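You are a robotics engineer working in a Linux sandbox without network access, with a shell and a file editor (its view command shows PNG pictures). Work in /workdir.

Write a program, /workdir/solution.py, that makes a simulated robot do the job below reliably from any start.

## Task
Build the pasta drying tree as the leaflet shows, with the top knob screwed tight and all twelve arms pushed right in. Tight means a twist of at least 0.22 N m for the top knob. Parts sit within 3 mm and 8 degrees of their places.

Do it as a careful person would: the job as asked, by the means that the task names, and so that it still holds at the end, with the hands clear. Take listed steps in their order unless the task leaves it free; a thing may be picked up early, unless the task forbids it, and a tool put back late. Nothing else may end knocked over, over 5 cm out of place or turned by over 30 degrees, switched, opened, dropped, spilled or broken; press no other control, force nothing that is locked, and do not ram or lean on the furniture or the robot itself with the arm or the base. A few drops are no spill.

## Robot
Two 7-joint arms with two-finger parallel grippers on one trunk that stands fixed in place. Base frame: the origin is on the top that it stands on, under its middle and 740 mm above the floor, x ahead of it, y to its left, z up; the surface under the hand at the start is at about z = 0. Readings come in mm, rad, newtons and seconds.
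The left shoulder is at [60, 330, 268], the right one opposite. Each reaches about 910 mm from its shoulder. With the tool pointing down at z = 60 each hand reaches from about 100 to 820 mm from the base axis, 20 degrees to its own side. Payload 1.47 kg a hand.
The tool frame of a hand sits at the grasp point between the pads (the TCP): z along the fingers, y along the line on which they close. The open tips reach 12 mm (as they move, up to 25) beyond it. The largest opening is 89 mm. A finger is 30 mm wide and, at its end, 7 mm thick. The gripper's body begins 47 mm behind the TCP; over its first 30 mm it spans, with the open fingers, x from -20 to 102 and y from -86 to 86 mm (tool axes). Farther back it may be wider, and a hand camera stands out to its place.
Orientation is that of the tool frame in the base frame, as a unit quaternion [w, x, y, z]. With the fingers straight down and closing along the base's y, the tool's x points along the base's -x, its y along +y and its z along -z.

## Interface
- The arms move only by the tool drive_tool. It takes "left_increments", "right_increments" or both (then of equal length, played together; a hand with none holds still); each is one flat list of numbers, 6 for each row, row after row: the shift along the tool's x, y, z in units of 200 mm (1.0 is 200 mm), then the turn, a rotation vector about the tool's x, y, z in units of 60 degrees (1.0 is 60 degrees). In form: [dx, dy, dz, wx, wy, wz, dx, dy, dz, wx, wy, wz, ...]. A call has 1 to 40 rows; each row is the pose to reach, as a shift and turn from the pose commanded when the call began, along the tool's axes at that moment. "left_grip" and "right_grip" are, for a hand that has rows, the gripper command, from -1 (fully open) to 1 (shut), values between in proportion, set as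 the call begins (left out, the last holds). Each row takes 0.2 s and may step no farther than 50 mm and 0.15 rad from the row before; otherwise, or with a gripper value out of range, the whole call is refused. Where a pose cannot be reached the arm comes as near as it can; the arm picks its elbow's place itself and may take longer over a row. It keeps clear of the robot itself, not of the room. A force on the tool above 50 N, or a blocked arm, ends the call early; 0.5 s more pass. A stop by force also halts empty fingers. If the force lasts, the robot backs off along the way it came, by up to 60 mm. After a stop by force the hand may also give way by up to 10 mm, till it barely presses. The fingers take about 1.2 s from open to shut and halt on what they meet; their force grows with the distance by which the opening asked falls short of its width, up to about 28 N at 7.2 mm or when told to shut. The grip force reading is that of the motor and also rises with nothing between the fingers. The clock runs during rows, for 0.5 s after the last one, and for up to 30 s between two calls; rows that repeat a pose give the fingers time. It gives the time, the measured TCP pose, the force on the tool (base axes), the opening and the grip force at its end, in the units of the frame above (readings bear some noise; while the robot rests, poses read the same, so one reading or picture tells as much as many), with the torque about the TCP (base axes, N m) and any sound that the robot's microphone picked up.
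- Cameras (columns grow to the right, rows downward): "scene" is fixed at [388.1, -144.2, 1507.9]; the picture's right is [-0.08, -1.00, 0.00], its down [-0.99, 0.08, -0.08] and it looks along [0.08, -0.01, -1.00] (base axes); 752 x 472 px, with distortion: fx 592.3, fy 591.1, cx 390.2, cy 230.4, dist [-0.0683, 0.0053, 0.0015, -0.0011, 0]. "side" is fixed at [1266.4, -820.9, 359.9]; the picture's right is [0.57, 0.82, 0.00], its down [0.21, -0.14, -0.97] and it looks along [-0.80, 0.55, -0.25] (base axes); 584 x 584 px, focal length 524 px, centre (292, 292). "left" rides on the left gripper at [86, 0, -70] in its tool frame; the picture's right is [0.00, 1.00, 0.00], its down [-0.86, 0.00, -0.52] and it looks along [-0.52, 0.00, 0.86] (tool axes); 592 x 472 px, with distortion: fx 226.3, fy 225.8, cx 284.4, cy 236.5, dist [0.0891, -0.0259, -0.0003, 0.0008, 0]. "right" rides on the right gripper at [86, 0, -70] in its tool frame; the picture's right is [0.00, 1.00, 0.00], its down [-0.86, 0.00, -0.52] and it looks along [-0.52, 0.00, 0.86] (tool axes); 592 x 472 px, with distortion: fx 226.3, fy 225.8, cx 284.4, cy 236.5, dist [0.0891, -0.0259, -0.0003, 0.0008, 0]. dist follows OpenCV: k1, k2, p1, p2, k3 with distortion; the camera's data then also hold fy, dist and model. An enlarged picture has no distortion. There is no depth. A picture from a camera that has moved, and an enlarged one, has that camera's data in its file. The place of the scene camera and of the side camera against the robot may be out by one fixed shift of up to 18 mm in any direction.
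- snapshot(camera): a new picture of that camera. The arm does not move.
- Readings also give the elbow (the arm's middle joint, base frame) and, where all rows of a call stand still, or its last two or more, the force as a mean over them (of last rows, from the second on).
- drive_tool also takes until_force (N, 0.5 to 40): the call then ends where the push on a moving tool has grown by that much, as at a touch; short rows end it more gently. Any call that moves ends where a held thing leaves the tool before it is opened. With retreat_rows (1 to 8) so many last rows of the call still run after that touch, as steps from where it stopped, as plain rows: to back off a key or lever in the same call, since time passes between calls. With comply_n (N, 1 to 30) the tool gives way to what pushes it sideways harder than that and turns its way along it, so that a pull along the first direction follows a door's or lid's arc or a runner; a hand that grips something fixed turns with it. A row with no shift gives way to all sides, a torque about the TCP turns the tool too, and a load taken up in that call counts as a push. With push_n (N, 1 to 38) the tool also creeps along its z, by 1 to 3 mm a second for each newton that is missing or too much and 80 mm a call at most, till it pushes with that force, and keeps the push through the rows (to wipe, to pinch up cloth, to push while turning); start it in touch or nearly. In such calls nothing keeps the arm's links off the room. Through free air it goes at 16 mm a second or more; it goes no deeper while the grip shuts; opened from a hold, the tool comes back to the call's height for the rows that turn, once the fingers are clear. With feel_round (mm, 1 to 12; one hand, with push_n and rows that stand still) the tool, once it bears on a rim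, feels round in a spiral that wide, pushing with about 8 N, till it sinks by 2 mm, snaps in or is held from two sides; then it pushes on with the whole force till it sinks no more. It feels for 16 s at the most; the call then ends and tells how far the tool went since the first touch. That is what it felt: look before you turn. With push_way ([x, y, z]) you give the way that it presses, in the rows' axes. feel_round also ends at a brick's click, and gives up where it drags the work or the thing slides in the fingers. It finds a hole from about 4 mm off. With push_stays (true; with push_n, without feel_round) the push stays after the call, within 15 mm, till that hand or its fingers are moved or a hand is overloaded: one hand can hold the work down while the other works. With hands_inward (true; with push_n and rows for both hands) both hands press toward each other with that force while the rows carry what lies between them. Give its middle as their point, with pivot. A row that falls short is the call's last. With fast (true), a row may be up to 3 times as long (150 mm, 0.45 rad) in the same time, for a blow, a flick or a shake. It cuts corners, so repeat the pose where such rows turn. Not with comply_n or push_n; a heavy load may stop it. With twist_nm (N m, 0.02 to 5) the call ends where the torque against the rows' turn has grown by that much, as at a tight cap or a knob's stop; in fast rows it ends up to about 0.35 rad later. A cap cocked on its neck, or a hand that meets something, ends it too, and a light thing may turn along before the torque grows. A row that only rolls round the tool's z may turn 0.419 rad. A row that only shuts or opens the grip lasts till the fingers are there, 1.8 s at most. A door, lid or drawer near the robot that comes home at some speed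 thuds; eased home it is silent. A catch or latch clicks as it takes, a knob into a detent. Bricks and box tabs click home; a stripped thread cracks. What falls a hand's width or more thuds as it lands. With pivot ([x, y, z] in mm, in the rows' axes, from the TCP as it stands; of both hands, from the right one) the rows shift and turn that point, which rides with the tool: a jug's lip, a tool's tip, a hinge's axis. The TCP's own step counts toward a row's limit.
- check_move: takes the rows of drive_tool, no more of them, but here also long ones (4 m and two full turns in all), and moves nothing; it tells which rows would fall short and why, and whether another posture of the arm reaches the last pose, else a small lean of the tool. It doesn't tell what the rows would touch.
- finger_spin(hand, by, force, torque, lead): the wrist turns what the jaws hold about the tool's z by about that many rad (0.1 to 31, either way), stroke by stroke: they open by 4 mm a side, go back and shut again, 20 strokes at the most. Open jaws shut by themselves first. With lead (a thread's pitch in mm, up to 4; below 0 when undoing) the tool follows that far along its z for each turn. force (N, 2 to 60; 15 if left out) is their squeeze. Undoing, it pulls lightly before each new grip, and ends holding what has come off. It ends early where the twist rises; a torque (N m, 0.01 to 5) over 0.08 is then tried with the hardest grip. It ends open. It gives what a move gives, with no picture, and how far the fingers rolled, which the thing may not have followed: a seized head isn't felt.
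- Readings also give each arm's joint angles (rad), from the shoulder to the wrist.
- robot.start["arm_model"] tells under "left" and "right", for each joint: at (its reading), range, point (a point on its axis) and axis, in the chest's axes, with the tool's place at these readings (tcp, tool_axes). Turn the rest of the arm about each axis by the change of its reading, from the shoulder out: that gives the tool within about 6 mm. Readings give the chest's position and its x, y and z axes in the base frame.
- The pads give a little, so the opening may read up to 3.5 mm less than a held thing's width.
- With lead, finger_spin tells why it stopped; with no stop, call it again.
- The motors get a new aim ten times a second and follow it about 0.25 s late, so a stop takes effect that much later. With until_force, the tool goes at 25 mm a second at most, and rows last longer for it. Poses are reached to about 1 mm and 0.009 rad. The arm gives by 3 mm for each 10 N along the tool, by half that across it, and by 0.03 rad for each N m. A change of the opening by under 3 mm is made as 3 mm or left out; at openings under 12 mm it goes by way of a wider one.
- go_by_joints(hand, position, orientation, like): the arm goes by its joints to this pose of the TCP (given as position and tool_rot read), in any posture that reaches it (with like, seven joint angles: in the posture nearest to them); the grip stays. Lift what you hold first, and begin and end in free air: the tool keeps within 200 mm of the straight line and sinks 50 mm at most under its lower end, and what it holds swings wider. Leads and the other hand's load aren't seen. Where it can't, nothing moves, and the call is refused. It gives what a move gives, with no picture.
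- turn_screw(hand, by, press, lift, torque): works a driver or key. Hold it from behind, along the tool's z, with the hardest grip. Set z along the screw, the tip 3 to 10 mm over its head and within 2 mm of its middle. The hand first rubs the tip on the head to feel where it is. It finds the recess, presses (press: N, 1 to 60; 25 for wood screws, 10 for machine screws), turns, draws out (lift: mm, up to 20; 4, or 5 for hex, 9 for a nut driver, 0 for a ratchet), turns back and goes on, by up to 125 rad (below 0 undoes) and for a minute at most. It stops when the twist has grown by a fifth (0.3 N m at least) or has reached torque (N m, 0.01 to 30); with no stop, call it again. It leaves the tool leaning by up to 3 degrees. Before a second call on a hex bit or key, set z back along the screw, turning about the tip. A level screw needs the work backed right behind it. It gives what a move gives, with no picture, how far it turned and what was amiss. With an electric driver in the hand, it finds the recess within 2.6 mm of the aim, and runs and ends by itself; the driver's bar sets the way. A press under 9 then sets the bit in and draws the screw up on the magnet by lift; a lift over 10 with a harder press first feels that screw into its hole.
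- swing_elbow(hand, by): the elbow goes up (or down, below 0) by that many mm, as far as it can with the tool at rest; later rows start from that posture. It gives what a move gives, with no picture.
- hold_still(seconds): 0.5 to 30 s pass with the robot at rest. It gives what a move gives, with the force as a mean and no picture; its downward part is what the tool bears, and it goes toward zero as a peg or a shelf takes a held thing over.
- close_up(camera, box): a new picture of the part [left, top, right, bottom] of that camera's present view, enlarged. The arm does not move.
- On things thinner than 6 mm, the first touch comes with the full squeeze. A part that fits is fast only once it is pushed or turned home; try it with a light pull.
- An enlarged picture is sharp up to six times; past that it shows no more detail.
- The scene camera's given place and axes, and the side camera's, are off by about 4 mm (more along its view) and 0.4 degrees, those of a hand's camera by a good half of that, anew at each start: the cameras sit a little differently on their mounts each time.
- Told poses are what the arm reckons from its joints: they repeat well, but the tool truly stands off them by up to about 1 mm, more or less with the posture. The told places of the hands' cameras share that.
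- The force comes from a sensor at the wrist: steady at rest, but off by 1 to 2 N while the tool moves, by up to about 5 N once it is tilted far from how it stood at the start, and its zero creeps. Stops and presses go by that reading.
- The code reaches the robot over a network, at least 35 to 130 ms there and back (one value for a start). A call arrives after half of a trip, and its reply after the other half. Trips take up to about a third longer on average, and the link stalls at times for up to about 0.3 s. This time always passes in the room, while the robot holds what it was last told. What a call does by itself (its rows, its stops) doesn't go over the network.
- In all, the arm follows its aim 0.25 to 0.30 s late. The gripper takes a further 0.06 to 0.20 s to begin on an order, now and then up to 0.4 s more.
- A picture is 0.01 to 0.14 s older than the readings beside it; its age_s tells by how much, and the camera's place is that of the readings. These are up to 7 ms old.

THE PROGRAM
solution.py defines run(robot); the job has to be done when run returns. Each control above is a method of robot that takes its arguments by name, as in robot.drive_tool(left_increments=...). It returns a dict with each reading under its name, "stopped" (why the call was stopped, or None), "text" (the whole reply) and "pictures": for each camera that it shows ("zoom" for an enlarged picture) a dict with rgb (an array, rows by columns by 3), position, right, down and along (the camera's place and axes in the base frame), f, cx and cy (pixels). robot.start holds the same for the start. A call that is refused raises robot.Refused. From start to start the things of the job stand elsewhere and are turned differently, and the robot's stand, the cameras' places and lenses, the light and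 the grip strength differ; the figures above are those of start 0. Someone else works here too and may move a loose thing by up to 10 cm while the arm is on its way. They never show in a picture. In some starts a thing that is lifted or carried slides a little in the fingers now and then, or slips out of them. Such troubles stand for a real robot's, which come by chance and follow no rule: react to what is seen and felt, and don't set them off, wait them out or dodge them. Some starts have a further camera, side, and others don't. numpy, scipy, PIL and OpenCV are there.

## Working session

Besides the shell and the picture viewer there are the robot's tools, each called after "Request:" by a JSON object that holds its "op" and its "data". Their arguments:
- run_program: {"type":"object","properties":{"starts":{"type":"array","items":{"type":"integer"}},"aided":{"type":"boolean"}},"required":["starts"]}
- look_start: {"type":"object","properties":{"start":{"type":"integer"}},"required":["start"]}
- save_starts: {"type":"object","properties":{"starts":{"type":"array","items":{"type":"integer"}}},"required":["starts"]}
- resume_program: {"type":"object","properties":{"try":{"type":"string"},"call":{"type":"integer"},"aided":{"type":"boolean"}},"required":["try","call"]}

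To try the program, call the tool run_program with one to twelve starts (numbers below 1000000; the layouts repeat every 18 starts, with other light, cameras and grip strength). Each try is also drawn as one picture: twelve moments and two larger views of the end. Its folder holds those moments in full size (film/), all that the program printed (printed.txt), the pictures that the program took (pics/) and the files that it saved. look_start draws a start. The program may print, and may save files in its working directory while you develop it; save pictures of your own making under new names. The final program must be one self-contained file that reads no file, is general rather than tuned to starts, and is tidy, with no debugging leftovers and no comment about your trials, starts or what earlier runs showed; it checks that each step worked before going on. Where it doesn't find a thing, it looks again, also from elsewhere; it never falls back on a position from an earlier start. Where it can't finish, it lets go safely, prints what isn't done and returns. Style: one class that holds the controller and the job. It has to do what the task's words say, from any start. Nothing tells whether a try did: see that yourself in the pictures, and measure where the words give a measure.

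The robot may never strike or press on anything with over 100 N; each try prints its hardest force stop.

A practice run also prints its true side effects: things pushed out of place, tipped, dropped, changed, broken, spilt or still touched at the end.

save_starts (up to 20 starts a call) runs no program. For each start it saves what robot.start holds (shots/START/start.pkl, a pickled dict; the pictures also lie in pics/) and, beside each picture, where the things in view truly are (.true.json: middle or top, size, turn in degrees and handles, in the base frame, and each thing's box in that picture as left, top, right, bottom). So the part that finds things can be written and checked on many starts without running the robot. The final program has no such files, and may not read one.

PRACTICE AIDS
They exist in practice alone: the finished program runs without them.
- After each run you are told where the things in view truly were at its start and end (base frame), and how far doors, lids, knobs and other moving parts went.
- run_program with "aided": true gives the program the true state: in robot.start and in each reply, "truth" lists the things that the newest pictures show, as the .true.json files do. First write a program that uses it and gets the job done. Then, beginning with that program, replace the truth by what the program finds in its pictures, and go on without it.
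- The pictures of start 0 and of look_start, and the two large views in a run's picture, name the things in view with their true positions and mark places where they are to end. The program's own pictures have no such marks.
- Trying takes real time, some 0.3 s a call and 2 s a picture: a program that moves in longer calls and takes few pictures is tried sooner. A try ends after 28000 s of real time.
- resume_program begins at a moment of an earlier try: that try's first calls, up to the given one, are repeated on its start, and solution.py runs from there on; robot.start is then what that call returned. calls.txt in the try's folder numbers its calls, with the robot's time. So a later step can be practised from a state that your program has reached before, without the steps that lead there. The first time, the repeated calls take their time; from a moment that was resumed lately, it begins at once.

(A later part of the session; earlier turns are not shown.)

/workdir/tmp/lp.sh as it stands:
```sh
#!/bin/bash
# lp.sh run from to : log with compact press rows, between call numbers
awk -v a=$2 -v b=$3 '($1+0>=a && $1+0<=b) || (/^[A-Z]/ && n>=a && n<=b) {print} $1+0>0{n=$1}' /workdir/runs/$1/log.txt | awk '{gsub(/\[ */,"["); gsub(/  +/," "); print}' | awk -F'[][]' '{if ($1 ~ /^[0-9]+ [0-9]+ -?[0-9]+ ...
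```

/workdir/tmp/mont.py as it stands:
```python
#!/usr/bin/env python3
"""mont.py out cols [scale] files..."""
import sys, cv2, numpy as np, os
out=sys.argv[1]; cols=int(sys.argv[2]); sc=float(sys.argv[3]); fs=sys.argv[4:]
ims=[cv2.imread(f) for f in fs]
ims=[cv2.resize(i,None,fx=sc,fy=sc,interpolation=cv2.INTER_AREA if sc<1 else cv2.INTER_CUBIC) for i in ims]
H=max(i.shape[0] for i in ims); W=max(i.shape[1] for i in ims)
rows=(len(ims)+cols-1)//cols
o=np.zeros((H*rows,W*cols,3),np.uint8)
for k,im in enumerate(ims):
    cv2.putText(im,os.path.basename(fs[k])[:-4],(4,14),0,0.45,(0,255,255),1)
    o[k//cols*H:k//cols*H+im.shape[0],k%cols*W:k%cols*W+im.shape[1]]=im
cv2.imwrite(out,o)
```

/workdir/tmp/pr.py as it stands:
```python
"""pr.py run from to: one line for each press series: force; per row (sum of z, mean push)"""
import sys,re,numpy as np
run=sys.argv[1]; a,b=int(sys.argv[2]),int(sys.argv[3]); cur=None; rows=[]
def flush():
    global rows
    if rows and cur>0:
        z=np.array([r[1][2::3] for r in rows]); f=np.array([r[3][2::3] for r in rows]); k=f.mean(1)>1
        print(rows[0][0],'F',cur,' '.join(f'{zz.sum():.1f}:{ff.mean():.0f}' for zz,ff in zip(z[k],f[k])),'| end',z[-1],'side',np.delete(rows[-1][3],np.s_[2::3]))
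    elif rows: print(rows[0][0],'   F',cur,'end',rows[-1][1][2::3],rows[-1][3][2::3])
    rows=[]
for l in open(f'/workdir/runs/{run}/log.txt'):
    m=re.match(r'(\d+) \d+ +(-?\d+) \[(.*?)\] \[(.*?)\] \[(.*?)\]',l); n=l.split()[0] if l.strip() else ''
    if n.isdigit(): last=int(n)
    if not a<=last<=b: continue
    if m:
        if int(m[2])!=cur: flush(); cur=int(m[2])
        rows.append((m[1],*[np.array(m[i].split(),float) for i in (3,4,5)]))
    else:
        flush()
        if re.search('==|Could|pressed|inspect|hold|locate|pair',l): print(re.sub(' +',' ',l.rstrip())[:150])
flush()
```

```bash
cd /workdir; tmp/lp.sh 028_start75 935 1075 175
```

```text
936 1305 take right arm [0.4 0.21 -1.27] 11.6
938 1308 face 4 0.36
944 1319 locate left [0.14 -0.33 -0.52] [0.24 0.25 -1.86] [0.86 0.55 0.72 0.47 0.34 0.74 0.8 ]
945 1319 hold right arm 0.84 0.9 [0.52 0.19 -0.15 -0.33 -1.03 0. ] tip [-0.5 0.52 1.11] 
945 1319 locate right [0.21 -0.58 -1.15] [-0.3 1.16 -1.87] [0.93 0.48 0. 0.84 0.45 0.25 0.65 0.84]
952 1331 18  0.1 0.2 12.9 -0.3 -0.4 33.3 | 0. -3. -0.5 0. 0. 0. 
953 1332 18  0.1 0.8 12.9 -0.2 0.4 31.3 | 0. -2.8 -0.8 0.1 0.2 -0.2
954 1333 18  -0.2 -0.1 13. 0.2 -0.5 29.2 | 0. -3. -0.5 -0.2 0.2 0.4
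955 1334 18  -0.1 -0. 13.9 -0. -0.3 28.5 | -0. -2.2 2.3 0.3 -0.9 2.6
956 1335 18  -1. -0.5 13.4 0.5 -0.8 28.9 | 0.7 -1. 7.3 0.8 -1.5 7. 
957 1336 18  -1.5 0. 13.4 0.8 -0.2 28.9 | 1.2 -1. 11.4 1.2 -2.2 11.8
958 1337 18  -2.4 -0.4 13. 1.3 0.2 28.9 | 0.8 -0.6 14.7 0.9 -1.9 15.2
959 1338 18  -2.3 -0.9 12.6 0.6 1.1 29.  | 0.9 -0.6 17.8 1.6 -1.2 18.4
959 1338 -3  -2.3 -0.9 12.6 0.6 1.1 29.  | 0.9 -0.6 17.8 1.6 -1.2 18.4
960 1339 -3  0.1 -0.9 13.1 -0.7 1.2 28.8 | -0.6 -2.6 10.7 -0.2 -0.2 11.8
961 1340 -3  2.1 -0.3 13.1 -1.7 1.1 29.  | -1.1 -3.8 2.7 -0.5 1.1 3.5
962 1341 -3  3.5 1.5 14.4 -0.3 -0.9 30.9 | -0.2 -4. -1.2 0.2 0.4 -0.3
963 1342 -3  1.2 1.4 15.9 -0.1 -0.7 31.8 | 0.4 -2.1 -0.8 0. 0.1 -0.3
964 1343 -3  0.3 1.8 16.9 -0.5 0.4 34.2 | 0.4 -0.8 -0.6 0. -0.1 -0.7
965 1344 -3  0.5 1.8 17.4 0.1 0.2 35.1 | 0.3 1.5 -1.1 -0.5 0.1 -0.2
966 1346 -3  -0. 0.7 19. 0.3 -1. 36.7 | 0. 2.6 -0.8 0. 0. -0.4
967 1347 -3  0.3 0. 19.8 -0.3 0.1 37.9 | -0.3 1.2 -3. -0.3 0.2 -0.3
968 1348 -3  -0. -0. 19.8 0.3 -0.1 40.  | -0.2 0.5 -2.7 -0.4 -0.2 -0.5
969 1349 -3  0. -0.2 19.9 0.4 -0.1 40.8 | -0.3 0.1 -3.1 -0.3 0.1 -0.3
970 1350 -3  0.3 -0.1 20. -0. 0.1 42.  | -0.2 0.2 -3. 0. 0. -0.1
971 1351 -3  -0.3 -0.6 19.6 -0.1 0.2 43.9 | 0.1 -0.4 -3.3 0. 0. -0.3
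973 1354 18  0.1 -0.6 19.9 -0.1 0.1 33.5 | 0.1 0.1 -2.7 0. 0. 0. 
974 1354 18  0.1 -0.6 20. 0.8 0.1 32.1 | 0.1 0.1 -2.6 0.3 -0.2 -0.6
975 1356 18  0.2 -0.6 19.7 0.3 0. 31.4 | -0.1 -0.2 -1.9 0.3 0. -0.2
976 1357 18  -0.3 -0.5 19.9 -0. -0.1 30.3 | 0.2 0.3 -2.3 0.1 0. 0.1
977 1358 18  -0.5 -0.5 19.9 -0.1 0. 29.1 | 0.3 -0.1 -2. -0.3 0.1 -0. 
978 1359 18  -0.3 -0.6 19.5 -1.4 -1. 28.4 | 0.1 -1.4 -2.1 -0.1 0.2 -0.2
979 1360 18  -0.3 -0.4 19.4 0.4 0.7 27.2 | 0.2 -1.9 -2. 0. 0.2 -0.1
980 1361 18  0.5 0. 20.2 0.1 0.6 26.  | -0.8 -1.4 -2.4 -0.2 0.2 0.1
981 1362 18  0.6 0.2 20.1 -0.3 -0.5 25.  | -0.4 -1.3 -2.3 -0.3 -0.1 -0. 
982 1363 18  -0.1 0.3 20.2 0.4 0.5 23.9 | -0.4 -0.4 -2.5 -0.3 -0.1 0.3
983 1364 18  -0.4 0.9 18.5 0.3 0.4 23.9 | -0.1 0.6 -0. -0.2 0. 0.3
984 1365 18  -0.3 0.8 19.1 0.3 0.5 23.2 | -0. 0.3 1.3 0.3 0.2 3.3
985 1366 18  -0.9 0.8 18.2 0.9 0.4 23.9 | 1.1 2.2 7. 1.1 0.5 7.2
986 1367 18  -1.5 0.4 18.2 0.9 0.3 23.9 | 0.4 2.1 9.7 0.6 1.5 10.7
987 1368 18  -2.1 0.1 17.7 1.5 0.2 24.3 | 1.1 3.9 14.7 0.8 0.9 15.1
988 1369 18  -2. 0.3 17.4 0.5 -0.1 24.7 | 1.7 3.4 18.2 1.6 0. 19.1
988 1369 -3  -2. 0.3 17.4 0.5 -0.1 24.7 | 1.7 3.4 18.2 1.6 0. 19.1
989 1370 -3  -0. -0.1 17.7 -1.3 -0.2 24.4 | -0.7 2.4 10.3 0.2 1.5 11.5
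990 1371 -3  1.2 -0.1 17.7 -1.9 -0.2 24.3 | -1.2 2. 4.3 -0.2 1.9 4.5
991 1372 -3  2.3 -0.5 19.5 -0.7 -1.2 26.2 | -0.8 0.4 -2.4 0. -0.1 0. 
992 1373 -3  1.9 -0.7 19.8 -0.1 -0.6 28.3 | -0.2 0.3 -2.3 0.2 0.5 -0.3
993 1374 -3  1.2 -0.4 20.4 -0.3 -0.1 29.6 | -0.4 0. -3. 0.1 0.3 0. 
994 1376 -3  0.7 -0.6 20.6 0.6 0.4 31.7 | -0.1 0.4 -2.3 0. 0.1 -0.2
995 1376 -3  0.1 -0.4 20.9 -0.3 0.1 32.8 | 0.1 -0.2 -3. 0.2 0.2 -0.2
996 1378 -3  -0. -0.4 21. -0.3 -0.7 33.9 | 0.1 0. -2.9 0.1 0.3 -0.4
997 1379 -3  -0. -0.5 20.6 -0.3 -0. 36.1 | -0.2 -1.2 -2.5 -0.1 0.3 -0.3
998 1380 -3  -0.6 -0.5 20.9 0.3 0.1 37.1 | -0.3 -2.1 -3.5 0.5 0.2 -0.2
999 1381 -3  -0.3 -0. 20.6 0.1 0.3 39.5 | -0.2 -0.9 -2.2 0.1 0. -0.1
1001 1383 18  -0.3 0.1 20.6 0.5 -0.3 32.8 | -0.1 -0.9 -2.8 0. 0. 0. 
1002 1384 18  0.8 -0.1 21. 0.2 0.3 31.9 | -0.4 -1.2 -3.1 -0.2 -0.4 0.2
1003 1385 18  -0.6 0.3 20.6 0.2 -0.5 31.9 | 0. -1.4 -2.4 -0.1 -0.2 -0. 
1004 1386 18  -0.1 0.3 20.9 0. -0.5 30.8 | -0.3 -0.7 -2.6 -0.2 -0.2 -0.3
1005 1387 18  -0.1 0.6 21. -1.1 0.1 29.9 | -0.3 -0.1 -2.7 0.1 -0.5 -0.3
1006 1388 18  -0.1 0.3 20.9 0.5 0.5 28.8 | -0.6 0.1 -2.8 -0.2 -0.1 -0.1
1007 1389 18  0. 0.3 21. -0.1 -0.8 27.5 | -0.6 0.3 -2.9 -0.3 0. -0.3
1008 1390 18  0.1 0.3 20.9 0.1 0.5 27.7 | -0.6 0.2 -2.5 -0.1 -0.4 -0.6
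1009 1391 18  -0.1 0.4 20.6 0.8 0.3 26.4 | -0.5 2. -1.9 -0.4 -0.3 -0.3
1010 1392 18  0.4 -0. 21. 0.3 0.4 24.5 | -0.8 1.1 -3.1 -0.4 -0.3 -0.1
1011 1394 18  0.5 0.1 18.9 -0.8 -0.3 24.5 | 0. 0.8 -1. -0.4 -0.5 -0.2
1012 1395 18  -0.4 0.4 18.9 -0.7 -0. 22.4 | 0. 0.9 -1.5 0.1 -0.1 0. 
1013 1396 18  -0.9 0. 16.3 0.3 -0. 21.3 | -0.5 1.5 0.3 -0.1 0.4 0.3
1014 1397 18  0.3 -0.2 16.1 -0.3 0.2 19.5 | -0.3 0.8 -0.6 -0.1 0.2 -0.4
1015 1398 18  0.4 0.2 15.2 -0.5 0.5 16.9 | -0.2 2.1 -0.1 -0.2 -0.2 -0. 
1016 1399 18  -0. -0.3 12.7 0.5 -0.6 15.2 | -1. 1. 1. -1. 1.1 1.1
1016 1399 -3  -0. -0.3 12.7 0.5 -0.6 15.2 | -1. 1. 1. -1. 1.1 1.1
1017 1400 -3  0.2 -0.6 14.5 0. 0.1 17.5 | -0.6 -0.2 -0.8 0. -0.4 -0.3
1018 1401 -3  0.4 -0.8 15.5 0.3 -0.2 18.6 | -0.5 -0.3 -0.7 0.2 -0.5 -0.5
1019 1402 -3  -0.1 -0.9 16.4 -0.2 -0.3 19.6 | 0.3 -1.4 -1.2 0.7 -0.1 -0.7
1020 1403 -3  -0.1 -0.4 17.6 -0.1 -0.2 21.  | -0.1 -2.1 -1.3 0.3 -0.1 -0.3
1021 1404 -3  -0.2 -0. 18.5 0.1 -0.3 22.9 | -0.4 -2.5 -1.3 0. -0.4 -0.2
1022 1405 -3  -0.4 0. 19.3 0. 0. 23.9 | -0.1 -1.5 -1.9 -0.4 0. -0.3
1023 1406 -3  0.2 0.6 19.9 -0.1 -0.1 25.8 | -0.4 -0.5 -2.3 -0.2 -0.2 -0. 
1024 1407 -3  0.2 0.6 19.9 -0.3 0.9 27.3 | -0.3 -0.3 -2.1 -0.5 -0.1 0.1
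1025 1408 -3  0.4 0.2 20.5 -0.1 -0.3 29.5 | 0. 0.2 -2.7 -0.2 0.3 -0.1
1027 1411 18  0.1 0.3 20.5 0.8 0.5 32.3 | -0.2 0.4 -2.7 0. 0. 0. 
1028 1412 18  -0.2 0.2 20.7 -0.5 0.1 31.5 | -0.3 0.5 -2.5 -0.2 -0.2 -0.2
1029 1413 18  -0.2 0.2 20.6 0.3 0.1 30.1 | -0.6 0.5 -2.5 -0.4 0.1 -0.2
1030 1414 18  0. 0.2 20.5 0.1 -0.1 29.3 | -0.6 0.3 -2.5 -0.3 -0.1 -0.3
1031 1415 18  0.2 0.3 20.5 -0.3 -0.1 28.5 | -0.8 0.6 -2.5 -0.4 0. -0.2
1032 1416 18  0.1 0.2 20.9 -0.4 -0.1 28.6 | 0.2 1.5 -2.4 -0.4 -0.1 -0.6
1033 1417 18  -0.6 -0.1 20.8 0.1 -0.4 26.2 | 0. 1.3 -2.5 -0.3 0. -0.3
1034 1418 18  -0.7 -0.2 20.8 -0.1 -0.5 25.2 | -0.1 1.3 -2.4 -0.2 -0.1 -0.3
1035 1419 18  0.4 -0.6 21.3 0.8 0.8 24.1 | -0.7 0.6 -2.8 -0.2 -0.1 -0.1
1036 1420 18  -0.2 -0.1 19.2 0.6 0.7 24.2 | -0.4 0.5 -0.6 -0.3 -0.3 -0. 
1037 1421 18  -0.2 -0.2 19.4 0.1 -0.6 22.7 | -0.6 -0.1 0.3 -0.2 -0.1 1.8
1038 1422 18  -0.1 -0.3 18.4 0.2 -0.7 23.4 | 0.2 0.7 3.3 -0.2 -0.4 3.3
1039 1423 18  -0.8 0. 18.4 0.4 -0.7 23.3 | 1. 0.8 8.3 0.9 -1.8 8.6
1040 1424 18  -1.8 -0.2 17.8 0.8 -0.7 23.8 | 1.4 2.1 12.8 1.2 -2.1 13.4
1041 1425 18  -1.8 0. 17.6 0.3 0.9 23.9 | 1. 2.4 16.9 1.2 -1.9 17.5
1042 1426 18  -2.3 -0.1 17.3 0.7 1.1 24.3 | 0.7 2.5 17.5 0.3 -1. 18.3
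1042 1426 -3  -2.3 -0.1 17.3 0.7 1.1 24.3 | 0.7 2.5 17.5 0.3 -1. 18.3
1043 1428 -3  -0.2 -0.2 17.3 -1.2 1.1 24.2 | -0.7 1.2 9.7 -0.6 1.2 10.5
1044 1428 -3  2.1 -0.2 17.4 -1.5 -0.4 24.3 | -1.9 0. 1.9 -1.1 0.9 2.4
1045 1430 -3  2.4 -0.3 18.6 0.4 -0.3 26.3 | -1. -0.5 -1.4 -0.4 0.1 -0.3
1046 1431 -3  2.1 -0.5 19.4 -0.4 -0.2 27.7 | -0.3 -1.6 -1.9 -0.4 0.1 -0.2
1047 1432 -3  0.8 -0.2 20. 0.2 -0.4 29.6 | 0.1 -0.8 -2. 0. 0.1 -0.3
1048 1433 -3  0.6 -0. 20.8 0.3 0.4 30.8 | -0.2 -1.2 -2.7 -0.2 -0.2 -0.3
1049 1434 -3  -0. 0.2 20.4 -0.1 0.7 32.6 | 0.1 -2. -2.7 -0.3 0.2 -0.3
1050 1435 -3  -0.5 0.4 20.9 0.1 0.3 33.5 | 0.2 -1.4 -3. -0.3 0.1 -0.3
1051 1436 -3  -0.4 0.7 20.6 -0.6 -0.7 34.9 | 0.1 0.3 -2.4 -0.4 0.1 -0.2
1052 1437 -3  0.2 0.5 21.4 -0.1 0.2 37.1 | -0.5 -0.3 -3.2 -0.2 -0.2 0.1
1053 1438 -3  0.1 0.4 21.1 -0. 0.3 38.4 | -0.3 0.4 -2.5 -0.3 -0.1 -0. 
1055 1440 18  0.1 0.6 21. 0.1 -0.5 33.2 | -0.3 0.1 -2.7 0. 0. 0. 
1056 1442 18  -0.1 0.4 21.4 -0.2 -0.6 32.2 | -0.2 0.6 -3.1 0.3 0. 0.2
1057 1443 18  -0.1 0.3 21.1 -0.1 -0.6 32.3 | -0.2 2.5 -2.2 0.3 0.1 0.1
1058 1444 18  0.6 -0.2 21.5 -0.3 1. 31.1 | -0.4 1.5 -3. -0. -0.1 0.1
1059 1445 18  0.6 -0.5 21.6 0.9 0.1 30.8 | -0.4 1.4 -2.9 0.1 0.1 -0.2
1060 1446 18  -0.4 -0.5 21.5 -0. -0.6 30.  | 0. 0.7 -3. -0. 0.3 0.1
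1061 1447 18  -0.5 -0.5 21.2 -0.1 0. 29.1 | -0.3 0.4 -2.3 0.5 -0.1 -0.2
1062 1448 18  -0.3 -0.6 21.1 -0.3 -0.2 27.9 | -0.4 0.4 -2.7 0.1 0.3 0. 
1063 1449 18  -0.4 -0.6 21.2 -0.2 0.7 28.1 | -0.2 -1.1 -3.1 0.4 0. -0.4
1064 1450 18  0.6 -0.1 20.9 -0.6 0.8 27.1 | -0.7 -1.5 -2.6 0.4 0.1 -0.2
1065 1451 18  0.1 -0.1 21.1 0.9 -1.1 25.7 | -0.4 -1.6 -2.7 0.2 0.4 0.1
1066 1452 18  0.1 0.2 21.2 0.3 0. 26.  | -0.4 -1.7 -2.8 0.4 0.1 -0.1
1067 1453 18  0. 0.3 21. 0. 0. 24.8 | -0.3 -1.9 -2.5 0.2 0.2 -0.1
1068 1454 18  -0.4 1.2 19.2 -0.1 0.4 23.7 | 0.1 -0.7 -1.1 0.4 0.1 -0.2
1069 1455 18  0. 1.1 19.2 0.4 0.3 23.7 | -0.7 1.7 -0.6 0.5 0.3 -0.1
1070 1456 18  0.5 1.1 19.4 -0.8 -0.4 22.3 | -0.4 1.8 -0.1 0.4 0.1 0.7
1071 1457 18  -1.2 0.5 19. 0.9 -0.5 22.4 | 0.4 2.6 5.4 0.8 -1. 5.8
1072 1459 18  -2. -0.3 19. 1.2 -0. 22.5 | 1.1 3.3 11.1 1.7 -1.6 11. 
1073 1460 18  -2.3 -0.3 19. 1.4 0.1 22.5 | 0.9 4. 14.2 1.6 -0.7 14.4
1074 1461 18  -2.2 -0.4 18.6 0.7 0.2 22.8 | 1.3 4.3 19.5 1.5 -2.7 18.7
1074 1461 -3  -2.2 -0.4 18.6 0.7 0.2 22.8 | 1.3 4.3 19.5 1.5 -2.7 18.7
1075 1462 -3  -0. -0.2 19.2 -1.3 0.3 22.1 | -1.1 2.2 9.3 -0. -0.7 10.1
```

```bash
cd /workdir; python3 tmp/pr.py 028_start85 690 800 | cut -c1-260; echo; python3 tmp/pr.py 028_start87 280 400 | cut -c1-260; echo; python3 tmp/pr.py 028_start78 300 400 | cut -c1-260
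```

```text
705 978 hold left arm 0.98 0.97 [ 0.79 -0.15 1.18 -0.34 -0.42 -0. ] tip [0.38 0.18 1.69]
705 978 locate left [-1.13 1.21 -0.53] [0.27 0.65 1.7 ] [0.99 0. 0.83 0.51 0. 0.98]
706 978 locate right [-0.04 -0.49 0.23] [-0.76 0.02 0.43] [0.77 0.49 0.74 0.38 0.79]
713 F 18 43.7:4 43.7:7 43.6:11 43.5:15 43.4:18 | end [30.5 12.9] side [ 0.9 -0.1  0.8 -2.8]
719    F -3 end [43.8 21.7] [-0.3 -2.7]
732 F 18 43.6:2 43.5:3 43.7:7 43.7:12 43.6:16 43.8:18 | end [26.2 17.6] side [ 1.2  0.1  1.9 -2.2]
751    F -3 end [40.6 20.6] [ 0.3 -2.4]
763 F 18 43.1:4 43.2:7 36.8:4 36.7:8 36.8:12 35.0:15 33.5:15 30.4:16 29.2:16 27.9:17 | end [15.2 12.7] side [-1.2 -2.8 -0.6 -0.3]
788    F -3 end [13.8 13.7] [-4.3 -2.7]
791 F 30 27.8:4 27.8:8 27.5:11 27.5:16 27.6:19 27.3:23 27.1:26 | end [15.9 11.2] side [2.3 2.9 1.9 0.8]

285 504 hold left arm 0.95 0.98 [ 0.54 -0.01 1.18 0.02 -1.1 -0. ] tip [-0.69 -0.04 2.69]
285 504 locate left [ 1.08 -1.16 -0.25] [-0.13 -0.17 -3.27] [0.97 0.95]
286 504 hold right arm 0.77 0.8 [ 0.39 -0.56 2.6 -1.18 -0.6 0. ] tip [-0.26 0.72 3.45]
286 504 locate right [ 0.02 -0.34 -0.24] [-0.14 0.12 -3.37] [0.98 0.77]
289 F 18 52.5:4 52.6:9 52.6:11 52.5:14 51.5:16 49.2:17 47.9:17 47.5:17 46.8:17 46.2:17 44.7:17 44.4:17 43.7:17 43.1:18 | end [26.  17.1] side [-0.2 -1.1 -0.1  2.6]
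306    F -3 end [40.  20.5] [ 0.  -3.2]
319 F 18 43.3:4 43.3:9 43.2:11 42.9:14 42.8:16 42.6:18 | end [25.  17.6] side [0.8 3.  0.7 2.1]
341    F -3 end [39.2 20. ] [-0.2 -2.3]
353 F 18 36.2:5 36.2:9 36.3:12 36.3:15 34.8:16 33.2:16 31.0:16 30.1:17 29.4:17 28.7:17 27.4:17 | end [13.7 13.7] side [-0.6 -2.6  0.3  1.5]
379    F -3 end [13.  14.1] [-2.4 -2.5]
383 F 30 27.4:5 27.4:8 27.3:10 27.2:14 26.5:17 26.4:20 26.4:23 26.1:27 24.9:28 23.0:28 | end [11. 12.] side [ 0.3 -0.9  0.3  1.6]
395    F 0 end [10.1 12.6] [1.2 1.8]

309 506 hold left arm 0.8 0.81 [ 1.03 0.07 -0.47 0.85 -1.47 0. ] tip [-0.57 -0.86 1.6 ]
309 506 locate left [-0.4 0.6 -0.26] [ 0.32 -0.2 -1.45] [0.94 0.8 ]
310 506 hold right arm 0.94 0.93 [ 1.3 0.1 1.14 0.39 -1.54 -0. ] tip [-0.36 -0.33 3.24]
310 506 locate right [ 0.55 -0.6 -0.31] [-0.23 -0.24 -1.95] [0.95 0.94]
313 F 18 51.6:1 47.1:3 47.0:8 46.7:10 44.1:12 39.8:12 37.6:12 | end [16.1 21.5] side [-0.2  0.8 -0.1  0.9]
324    F -3 end [16.  21.5] [-4.2 -2.2]
326 F 30 37.9:1 38.0:2 37.5:5 37.5:9 37.0:14 37.0:18 36.7:21 36.5:25 33.5:27 29.7:26 26.8:27 24.8:28 21.8:28 | end [ 9.  12.8] side [-0.5  0.2  0.1 -0.4]
341    F 0 end [ 8.1 14. ] [-1.6 -0.9]
353 547 locate left [-0.31 0.57 -0.19] [0.12 0.26 0. ] [0.83]
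353 547 inspect left [13.9 -1.69 1.43] [0.89 0.8 0.93 0. ]
353 547 locate right [ 0.16 -0.57 -0.25] [-0.47 -0.03 0. ] [0.93]
353 547 inspect right [13.34 1.25 0.72] [0.83 0.92 0.93 1. ]
356 F 4 -3.5:4 | end [-2.2 -1.3] side [-0.1  0.1  0.1  0.1]
362 F 37 24.1:5 23.7:9 23.7:12 23.4:17 23.2:20 23.2:24 23.1:30 22.8:34 22.7:37 | end [11.1 11.6] side [-0.3  0.6 -0.  -2.1]
370 565 pressed [11.12 11.56] 22.68 [38.08 36.64]
370    F 0 end [13.2 12.8] [-0.2  0. ]
379 575 == push in 10 arms cpu 29 real 758 mem 328
385 583 locate right [ 0.34 -0.22 -0.66] [ 0.15 -0.58 0.49] [0.87 0.78 0.85]
393 596 locate right [-0.39 0.67 -0.75] [-0.43 -0.52 0.01] [0.87 0.96 0.84]
393 596 pair 1 -74 0.78
```

```bash
cd /workdir; for s in 80 83 85 86 75 76 78; do echo "--- $s"; grep -n -B4 "did not get hold" runs/028_start$s/log.txt | cut -c1-190 | sed 's/  */ /g' | head -44; done
```

```text
--- 80
25-64 86 takes arm True None [('left', inf), ('right', 4.5)]
26-69 99 measure arm [ 802.83 -308.3 6. ] [127.29 0. ] [0.51, 0.91] (0.91, 4.3, 1.7) True
27-71 102 ! drive_tool stopped in row 10 (right hand): the force on the tool changed by as much as was asked
28-72 103 take right arm [ 5.16 -0.92 -12.08] 24.3
29:Could not bring far parts nearer: the right hand did not get hold of the arm
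--
406-732 1044 choose_arm left 15.5 ('left', array([382.71, 43.81, 6. ]), True)
407-739 1054 measure arm [379.81 42.72 6. ] [48.78 0. ] [0.21, 0.96] (0.98, 4.5, -1.6) True
408-741 1059 ! drive_tool stopped in row 12 (left hand): the force on the tool changed by as much as was asked
409-742 1059 take left arm [ 2.68 0.63 -6.07] 24.0
410:Could not push in 6 arms: the left hand did not get hold of the arm
--
570-978 1358 choose_arm right 24.52 ('right', array([ 804.03, -307.2 , 6. ]), True)
571-986 1370 measure arm [ 803.05 -308.42 6. ] [127.36 0. ] [0.49, 0.91] (0.95, 4.4, 1.3) True
572-988 1374 ! drive_tool stopped in row 13 (right hand): the force on the tool changed by as much as was asked
573-989 1375 take right arm [ 2.84 -0.89 -6.32] 24.0
574:Could not push in 4 arms: the right hand did not get hold of the arm
--
579-998 1383 choose_arm right 29.21 ('right', array([ 804.83, -308.25, 6. ]), True)
580-1003 1392 measure arm [ 802.89 -308.23 6. ] [127.28 0. ] [0.55, 0.89] (0.89, 5.9, -0.3) True
581-1005 1396 ! drive_tool stopped in row 13 (right hand): the force on the tool changed by as much as was asked
582-1006 1397 take right arm [ 3. -0.81 -6.58] 24.0
583:Could not push in 4 arms: the right hand did not get hold of the arm
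--
679-1155 1592 choose_arm right 33.06 ('right', array([ 804.66, -308.16, 6. ]), True)
680-1160 1598 measure arm [ 802.81 -308.76 6. ] [127.33 0. ] [0.5, 0.91] (0.94, 5.8, -0.4) True
681-1162 1602 ! drive_tool stopped in row 13 (right hand): the force on the tool changed by as much as was asked
682-1163 1603 take right arm [ 2.37 -0.69 -6.1 ] 24.0
683:Could not push in 2 arms: the right hand did not get hold of the arm
--
705-1207 1656 choose_arm right 18.26 ('right', array([ 802.87, -308.28, 6. ]), True)
706-1210 1658 measure arm [ 802.83 -308.38 6. ] [127.21 0. ] [0.45, 0.9] (0.91, 4.3, 1.8) True
707-1212 1663 ! drive_tool stopped in row 13 (right hand): the force on the tool changed by as much as was asked
708-1213 1663 take right arm [ 3.18 0.48 -5.83] 23.7
709:Could not push in 2 arms: the right hand did not get hold of the arm
--
760-1322 1811 choose_arm right 39.18 ('right', array([ 805.66, -307.77, 6. ]), True)
761-1329 1822 measure arm [ 802.98 -308.44 6. ] [127.35 0. ] [0.48, 0.93] (0.94, 6.3, -1.1) True
762-1331 1827 ! drive_tool stopped in row 13 (right hand): the force on the tool changed by as much as was asked
763-1332 1828 take right arm [ 2.75 -1.04 -5.92] 23.7
764:Could not push in 2 arms: the right hand did not get hold of the arm
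--- 83
499-904 1279 choose_arm right 11.22 ('right', array([ 579.24, -511.24, 6. ]), True)
500-908 1283 measure arm [ 580.23 -510.42 6. ] [67.17 0. ] [0.17, 0.92] (0.91, 5.6, -1.2) True
501-910 1288 ! drive_tool stopped in row 12 (right hand): the force on the tool changed by as much as was asked
502-911 1288 take right arm [ 3.18 0.19 -6.83] 24.0
503:Could not push in 6 arms: the right hand did not get hold of the arm
--
508-920 1298 choose_arm right 11.72 ('right', array([ 581.89, -513.04, 6. ]), True)
509-926 1308 measure arm [ 579.62 -511.07 6. ] [67.05 0. ] [0.39, 0.92] (0.91, 6.9, -0.3) True
510-928 1313 ! drive_tool stopped in row 11 (right hand): the force on the tool changed by as much as was asked
511-929 1314 take right arm [ 2.31 0.21 -7.23] 24.0
512:Could not push in 6 arms: the right hand did not get hold of the arm
--
520-944 1335 choose_arm right 9.92 ('right', array([ 579.85, -511.13, 6. ]), True)
521-948 1339 measure arm [ 579.58 -511.13 6. ] [67.15 0. ] [0.47, 0.9] (0.88, 7.8, -1.6) True
522-950 1343 ! drive_tool stopped in row 12 (right hand): the force on the tool changed by as much as was asked
523-951 1344 take right arm [ 3.26 -0.36 -6.9 ] 23.5
524:Could not push in 6 arms: the right hand did not get hold of the arm
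--- 85
742-1156 1507 choose_arm left 26.28 ('right', array([ 809.99, -243.22, 6. ]), True)
743-1159 1509 measure arm [ 810.28 -243.13 6. ] [137.64 0. ] [0.11, 0.84] (0.84, 6.3, 0.2) True
744-1161 1514 ! drive_tool stopped in row 13 (right hand): the force on the tool changed by as much as was asked
745-1162 1514 take right arm [ 2.99 0.03 -6.92] 24.0
746:Could not push in 2 arms: the right hand did not get hold of the arm
--
753-1176 1531 choose_arm left 26.3 ('right', array([ 810.01, -243.56, 6. ]), True)
754-1179 1533 measure arm [ 810.31 -243.36 6. ] [137.7 0. ] [0.59, 0.9] (0.88, 5.4, 1.0) True
755-1181 1537 ! drive_tool stopped in row 13 (right hand): the force on the tool changed by as much as was asked
756-1182 1538 take right arm [ 2.44 0. -6.84] 24.0
757:Could not push in 2 arms: the right hand did not get hold of the arm
--
763-1190 1546 choose_arm left 34.3 ('right', array([ 812.11, -242.95, 6. ]), True)
764-1195 1554 measure arm [ 810.22 -243.02 6. ] [137.66 0. ] [0.14, 0.89] (0.89, 8.4, -2.3) True
765-1197 1558 ! drive_tool stopped in row 12 (right hand): the force on the tool changed by as much as was asked
766-1198 1559 take right arm [ 3.8 -0.11 -6.54] 23.7
767:Could not push in 2 arms: the right hand did not get hold of the arm
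--
773-1207 1570 choose_arm left 40.18 ('right', array([ 811.72, -242.2 , 6. ]), True)
774-1212 1577 measure arm [ 810.06 -243.06 6. ] [137.76 0. ] [0.09, 0.89] (0.91, 5.2, 1.0) True
775-1214 1582 ! drive_tool stopped in row 12 (right hand): the force on the tool changed by as much as was asked
776-1215 1582 take right arm [ 3.32 0.5 -6.87] 23.7
777:Could not push in 2 arms: the right hand did not get hold of the arm
--
799-1274 1650 choose_arm left 43.63 ('right', array([ 811.33, -242.52, 6. ]), True)
800-1279 1658 measure arm [ 810.33 -243.4 6. ] [137.74 0. ] [0.05, 0.86] (0.87, 4.8, 1.4) True
801-1281 1662 ! drive_tool stopped in row 12 (right hand): the force on the tool changed by as much as was asked
802-1282 1663 take right arm [ 2.86 0.15 -6.86] 24.0
803:Could not push in 2 arms: the right hand did not get hold of the arm
--
825-1338 1732 choose_arm left 26.34 ('right', array([ 810.3 , -243.52, 6. ]), True)
826-1341 1734 measure arm [ 810.12 -243.08 6. ] [137.7 0. ] [0.02, 0.95] (0.95, 5.5, 1.1) True
827-1343 1738 ! drive_tool stopped in row 12 (right hand): the force on the tool changed by as much as was asked
828-1344 1739 take right arm [ 2.93 0.38 -6.5 ] 24.3
829:Could not push in 2 arms: the right hand did not get hold of the arm
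--
863-1441 1866 choose_arm right 42.98 ('right', array([ 807.44, -239.09, 6. ]), True)
864-1445 1872 measure arm [ 810. -243.2 6. ] [137.66 0. ] [0.65, 0.88] (0.87, 5.9, 0.6) True
865-1447 1876 ! drive_tool stopped in row 12 (right hand): the force on the tool changed by as much as was asked
866-1448 1877 take right arm [ 3.94 -0.33 -7.24] 23.7
867:Could not push in 2 arms: the right hand did not get hold of the arm
--- 86
45-92 143 takes spacer True None [('left', 1.7), ('right', 1.6)]
46-92 143 takes spacer False {'left': inf, 'right': 0.4495837418070688} [('left', inf), ('right', 2.1)]
47-98 151 measure spacer [300.71 -80.58 10. ] [0.11 0. ] [0.94] False True
48-101 158 take right spacer [-0.46 -0.22 0.1 ] 0.0
49:Could not fit the spacer: the right hand did not get hold of the spacer
--
110-268 481 choose_arm left 41.8 ('left', array([382.08, 108.32, 6. ]), True)
111-273 489 measure arm [382.12 109.37 6. ] [101.24 0. ] [0.6, 0.92] (0.93, 4.6, 0.6) True
112-275 492 ! drive_tool stopped in row 6 (left hand): the force on the tool changed by as much as was asked
113-276 493 take left arm [ -0.51 -0.18 -24.63] 24.0
114:Could not push in 12 arms: the left hand did not get hold of the arm
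--
298-548 854 choose_arm right 8.87 ('right', array([ 595.21, -418.93, 14.78]), True)
299-555 864 measure arm [ 598.92 -422.95 17.21] [123.94 -3.56] [0.71, 0.66, 0.86] (0.86, 17.2, -3.6) True
300-557 868 ! drive_tool stopped in row 12 (right hand): the force on the tool changed by as much as was asked
301-558 869 take right arm [-0.67 0.3 -8.63] 24.0
302:Could not push in 8 arms: the right hand did not get hold of the arm
--
790-1223 1716 choose_arm left 14.0 ('left', array([383.7 , 112.51, 6. ]), True)
791-1227 1722 measure arm [382.18 108.96 6. ] [101.14 0. ] [0.52, 0.95] (0.95, 4.8, 0.8) True
792-1229 1725 ! drive_tool stopped in row 6 (left hand): the force on the tool changed by as much as was asked
793-1230 1726 take left arm [ 0.54 0.19 -24.53] 24.0
794:Could not push in 2 arms: the left hand did not get hold of the arm
--
801-1244 1747 choose_arm left 12.9 ('left', array([382.19, 109.44, 6. ]), True)
802-1248 1751 measure arm [382.02 109.02 6. ] [101.07 0. ] [0.57, 0.94] (0.95, 4.8, 0.6) True
803-1250 1755 ! drive_tool stopped in row 6 (left hand): the force on the tool changed by as much as was asked
804-1251 1756 take left arm [ -0.75 0.28 -24.63] 24.0
805:Could not push in 2 arms: the left hand did not get hold of the arm
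--
813-1264 1773 choose_arm left 12.81 ('left', array([382.41, 109.14, 6. ]), True)
814-1269 1779 measure arm [382.33 109.18 6. ] [101.15 0. ] [0.54, 0.92] (0.93, 5.0, 0.3) True
815-1271 1782 ! drive_tool stopped in row 6 (left hand): the force on the tool changed by as much as was asked
816-1272 1783 take left arm [ -0.3 -0.13 -24.33] 24.0
817:Could not push in 2 arms: the left hand did not get hold of the arm
--
823-1281 1793 choose_arm left 25.66 ('left', array([383.44, 111. , 6. ]), True)
824-1285 1800 measure arm [382.21 109.08 6. ] [101.08 0. ] [0.57, 0.96] (0.97, 5.0, 0.4) True
825-1287 1803 ! drive_tool stopped in row 6 (left hand): the force on the tool changed by as much as was asked
826-1288 1804 take left arm [ -0.49 -0.19 -24.83] 24.0
827:Could not push in 2 arms: the left hand did not get hold of the arm
--
849-1346 1883 choose_arm left 30.57 ('left', array([382.31, 111.21, 6. ]), True)
850-1351 1893 measure arm [382.25 109.09 6. ] [101.1 0. ] [0.55, 0.91] (0.91, 4.8, 0.6) True
--- 75
58-119 167 takes cherry True None [('left', inf), ('right', 1.7)]
59-119 167 takes cherry False {'left': inf, 'right': 0.8213330564977569} [('left', inf), ('right', 2.5)]
60-122 171 measure cherry [ 531.38 -390.43 14. ] [9.82 0. ] [0.94] False True
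61-125 178 take right cherry [-0.31 0.12 -0.4 ] 0.0
62:Could not fit the cherry: the right hand did not get hold of the cherry
--- 76
47-107 158 takes cherry True None [('left', inf), ('right', 2.6)]
48-107 158 takes cherry False {'left': inf, 'right': 0.25082203671610037} [('left', inf), ('right', 2.9)]
49-111 162 measure cherry [ 498.98 -369.62 14. ] [6.88 0. ] [0.85] False True
50-114 170 take right cherry [ 0.07 -0.5 -0.2 ] 0.0
51:Could not fit the cherry: the right hand did not get hold of the cherry
--
699-1098 1479 choose_arm left 1.89 ('left', array([188.58, 77.72, 22. ]), False)
700-1102 1484 measure arm [192.69 68.98 22. ] [-65.38 0. ] [0.97, 0.52] (1.0, 21.5, -0.5) True
701-1104 1489 ! drive_tool stopped in row 14 (left hand): the force on the tool changed by as much as was asked
702-1106 1491 take left arm [ 1.32 -0.31 -2.13] 18.8
703:Could not push in 2 arms: the left hand did not get hold of the arm
--- 78
27-53 79 ! drive_tool right hand out of reach, approached as far as the arm can: row 23 (row 23: joint 7 at its end (1 is at the shoulder); short by 1.0 mm and 0.087 rad)
28-54 80 ! drive_tool right hand out of reach, approached as far as the arm can: row 1 (row 1: joint 7 at its end (1 is at the shoulder); short by 5.0 mm and 0.105 rad)
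29-55 81 take right post [ 28.04 1.99 -38.89] 46.0
30-57 82 ! drive_tool right hand out of reach, approached as far as the arm can: row 1 (row 1: joint 7 at its end (1 is at the shoulder); short by 3.0 mm and 0.087 rad)
31:Could not fit the post: the right hand did not get hold of the post
```

```bash
cd /workdir; ls runs/028_start86 | grep -E "fit0(27|55)|fit122"; python3 tmp/mont.py tmp/m.png 3 0.6 runs/028_start86/fit0273*.jpg runs/028_start86/fit0555*.jpg runs/028_start86/fit1227*.jpg; grep -n "def fingertip" -A6 src/b_geom.py; sed -n 120,170p src/b_geom.py; cat src/c_find.py | sed -n 1,60p
```

```text
fit0273_5.jpg
fit0555_8.jpg
fit1223_6.jpg
fit1227_7.jpg
160:def fingertip(width):
161-    """How far the fingers reach beyond the TCP at some opening."""
162-    return 24.7 - 12.7 * (width / 89) ** 2
163-
164-
165-def beads(capsules):
166-    """Balls along capsules, as rows of centre and radius."""
    u0 = unit(LINKS[3] + R4 @ LINKS[4])
    v0 = np.cross([0, 1, 0], u0)
    along = (R6[:, :, 1] * u).sum(1)
    across = R6[:, :, 1] - along[:, None] * u
    swivel = -(R4[:, :, 2] * u0).sum(1) * along / ((R4[:, :, 2] * v0).sum(1) * np.linalg.norm(across, axis=1) + 1e-12)
    ok = np.abs(swivel) < 1
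    q4, q7, R4, R6, u, u0, v0, across, swivel = (a[ok] for a in (q4, q7, R4, R6, u, u0, v0, unit(across), swivel))
    found = []
    for side in (1, -1):
        v = swivel[:, None] * across + side * np.sqrt(1 - swivel[:, None] ** 2) * np.cross(u, across)
        R3 = np.stack([u, v, np.cross(u, v)], 2) @ np.stack([u0, v0, np.cross(u0, v0)], 1)
        M = (R3 @ R4).transpose(0, 2, 1) @ R6
        q5, q6 = np.arctan2(-M[:, 0, 1], M[:, 1, 1]), np.arctan2(-M[:, 2, 0], M[:, 2, 2])
        for s in (1, -1):
            found.append(np.c_[np.arctan2(s * R3[:, 1, 2], s * R3[:, 0, 2]), s * np.arccos(np.clip(R3[:, 2, 2], -1, 1)),
                               np.arctan2(s * R3[:, 2, 1], -s * R3[:, 2, 0]), q4, q5, q6, q7])
    Q = np.vstack(found)
    return Q[((Q > LOWEST) & (Q < HIGHEST)).all(1)] * MIRROR[hand]


def follow(hand, Q, T):
    """Carries postures on to the tool pose T with the least joint motion; also tells which got there."""
    weights = np.array([1, 1, 1, 200, 200, 200.])
    for _ in range(12):
        P, R = link_frames(hand, Q)
        miss = np.c_[T[:3, 3] - P[:, 7], Rotation.from_matrix(T[:3, :3] @ R[:, 7].transpose(0, 2, 1)).as_rotvec()]
        miss *= weights
        there = np.abs(miss).max(1) < 1
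        if there.all():
            break
        J = jacobians(hand, P, R) * weights[:, None]
        step = (J.transpose(0, 2, 1) @ np.linalg.solve(J @ J.transpose(0, 2, 1) + 25 * np.eye(6), miss[..., None]))[..., 0]
        Q = Q + step * np.minimum(1, .3 / (np.abs(step).max(1, keepdims=True) + 1e-9))
    return Q, there


def joint_room(Q):
    return np.minimum(Q - LOWEST, HIGHEST - Q)


def fingertip(width):
    """How far the fingers reach beyond the TCP at some opening."""
    return 24.7 - 12.7 * (width / 89) ** 2


def beads(capsules):
    """Balls along capsules, as rows of centre and radius."""
    return np.vstack([np.zeros((0, 4))] + [np.linspace(c[[0, 1, 2, 6]], c[3:], int(np.linalg.norm(c[3:6] - c[:3]) / c[6]) + 2)
                                           for c in capsules])


def tint(picture, points):
    """Lightness, redness and blueness at some points, as logarithms."""
    red, green, blue = np.moveaxis(sample(picture['log'], pixels(picture, points)), -1, 0)
    return np.stack([green, red - green, blue - green], -1)


def top_view(picture, middle, radius, height):
    """The tints of a level square in cells of 2 mm, which cells are seen well, and the cells' places."""
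    span = np.arange(-radius, radius, 2.)
    places = np.stack([*np.meshgrid(middle[0] + span, middle[1] + span, indexing='ij'), np.full((len(span),) * 2, height)], -1)
    coarse = places[2::4, 2::4]
    seen = in_sight(picture, coarse) & (unit(coarse - picture['eye'][:3, 3])[..., 2] < -.62)
    return tint(picture, places), cv2.resize(np.uint8(seen), (len(span),) * 2, interpolation=cv2.INTER_NEAREST) > 0, places


def peaks(score, least, apart):
    """The highest local maxima of an array, highest first."""
    tops = np.argwhere((score > least) & (score == ndimage.maximum_filter(score, apart)))
    return sorted(map(tuple, tops), key=lambda index: -score[index])[:24]


def spot_rods(feature, seen, width, length, beside):
    """Cells and headings of the bars that stand out to both sides all along their length."""
    size, side = feature.shape[::-1], round(beside / 2)
    best, headings = np.zeros(feature.shape), np.zeros(feature.shape)
    for degrees in range(0, 180, 4):
        M = cv2.getRotationMatrix2D((size[0] / 2, size[1] / 2), 90 - degrees, 1)
        turned = cv2.warpAffine(np.float32(np.dstack([feature, seen])), M, size)
        inner, outer = (cv2.blur(turned[..., 0], (7, n)) for n in (int(width / 8) * 2 + 1, 1))
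        ridge = inner - np.maximum(np.roll(outer, side, 0), np.roll(outer, -side, 0))
        score = cv2.blur(np.tanh(1.5 * ridge) * turned[..., 1], (int(length / 4) * 2 + 1, 1))
        score = cv2.warpAffine(score, M, size, flags=cv2.WARP_INVERSE_MAP | cv2.INTER_LINEAR)
        headings[score > best] = degrees * DEG
        best = np.maximum(best, score)
    return [(cell, headings[cell]) for cell in peaks(ndimage.gaussian_filter(best, .7), .4, 9)]


def spot_discs(feature, seen, radii):
    """Cells in the middle of the discs that stand out nearly all round."""
    smooth = cv2.GaussianBlur(feature, (0, 0), .7 + radii[0] / 16)
    inner, outer = (np.array([np.roll(smooth, np.rint(heading(k * 30 * DEG)[:2] * r / 2).astype(int), (0, 1))
                              for k in range(12)]) for r in radii)
    return [(cell, 0.) for cell in peaks(np.sort(inner - outer, 0)[1:7].mean(0) * seen, .4, int(radii[1]))]


def bulk(name):
    """The two ends and the radius of a part's largest piece."""
    return max(SHAPES[name]['solids'], key=lambda solid: (solid[1] - solid[0]) * solid[2] ** 2)[:3]


def length(name):
    return SHAPES[name]['solids'][-1][1]


def middle(name, T):
    return put(T, UP * length(name) / 2)
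```

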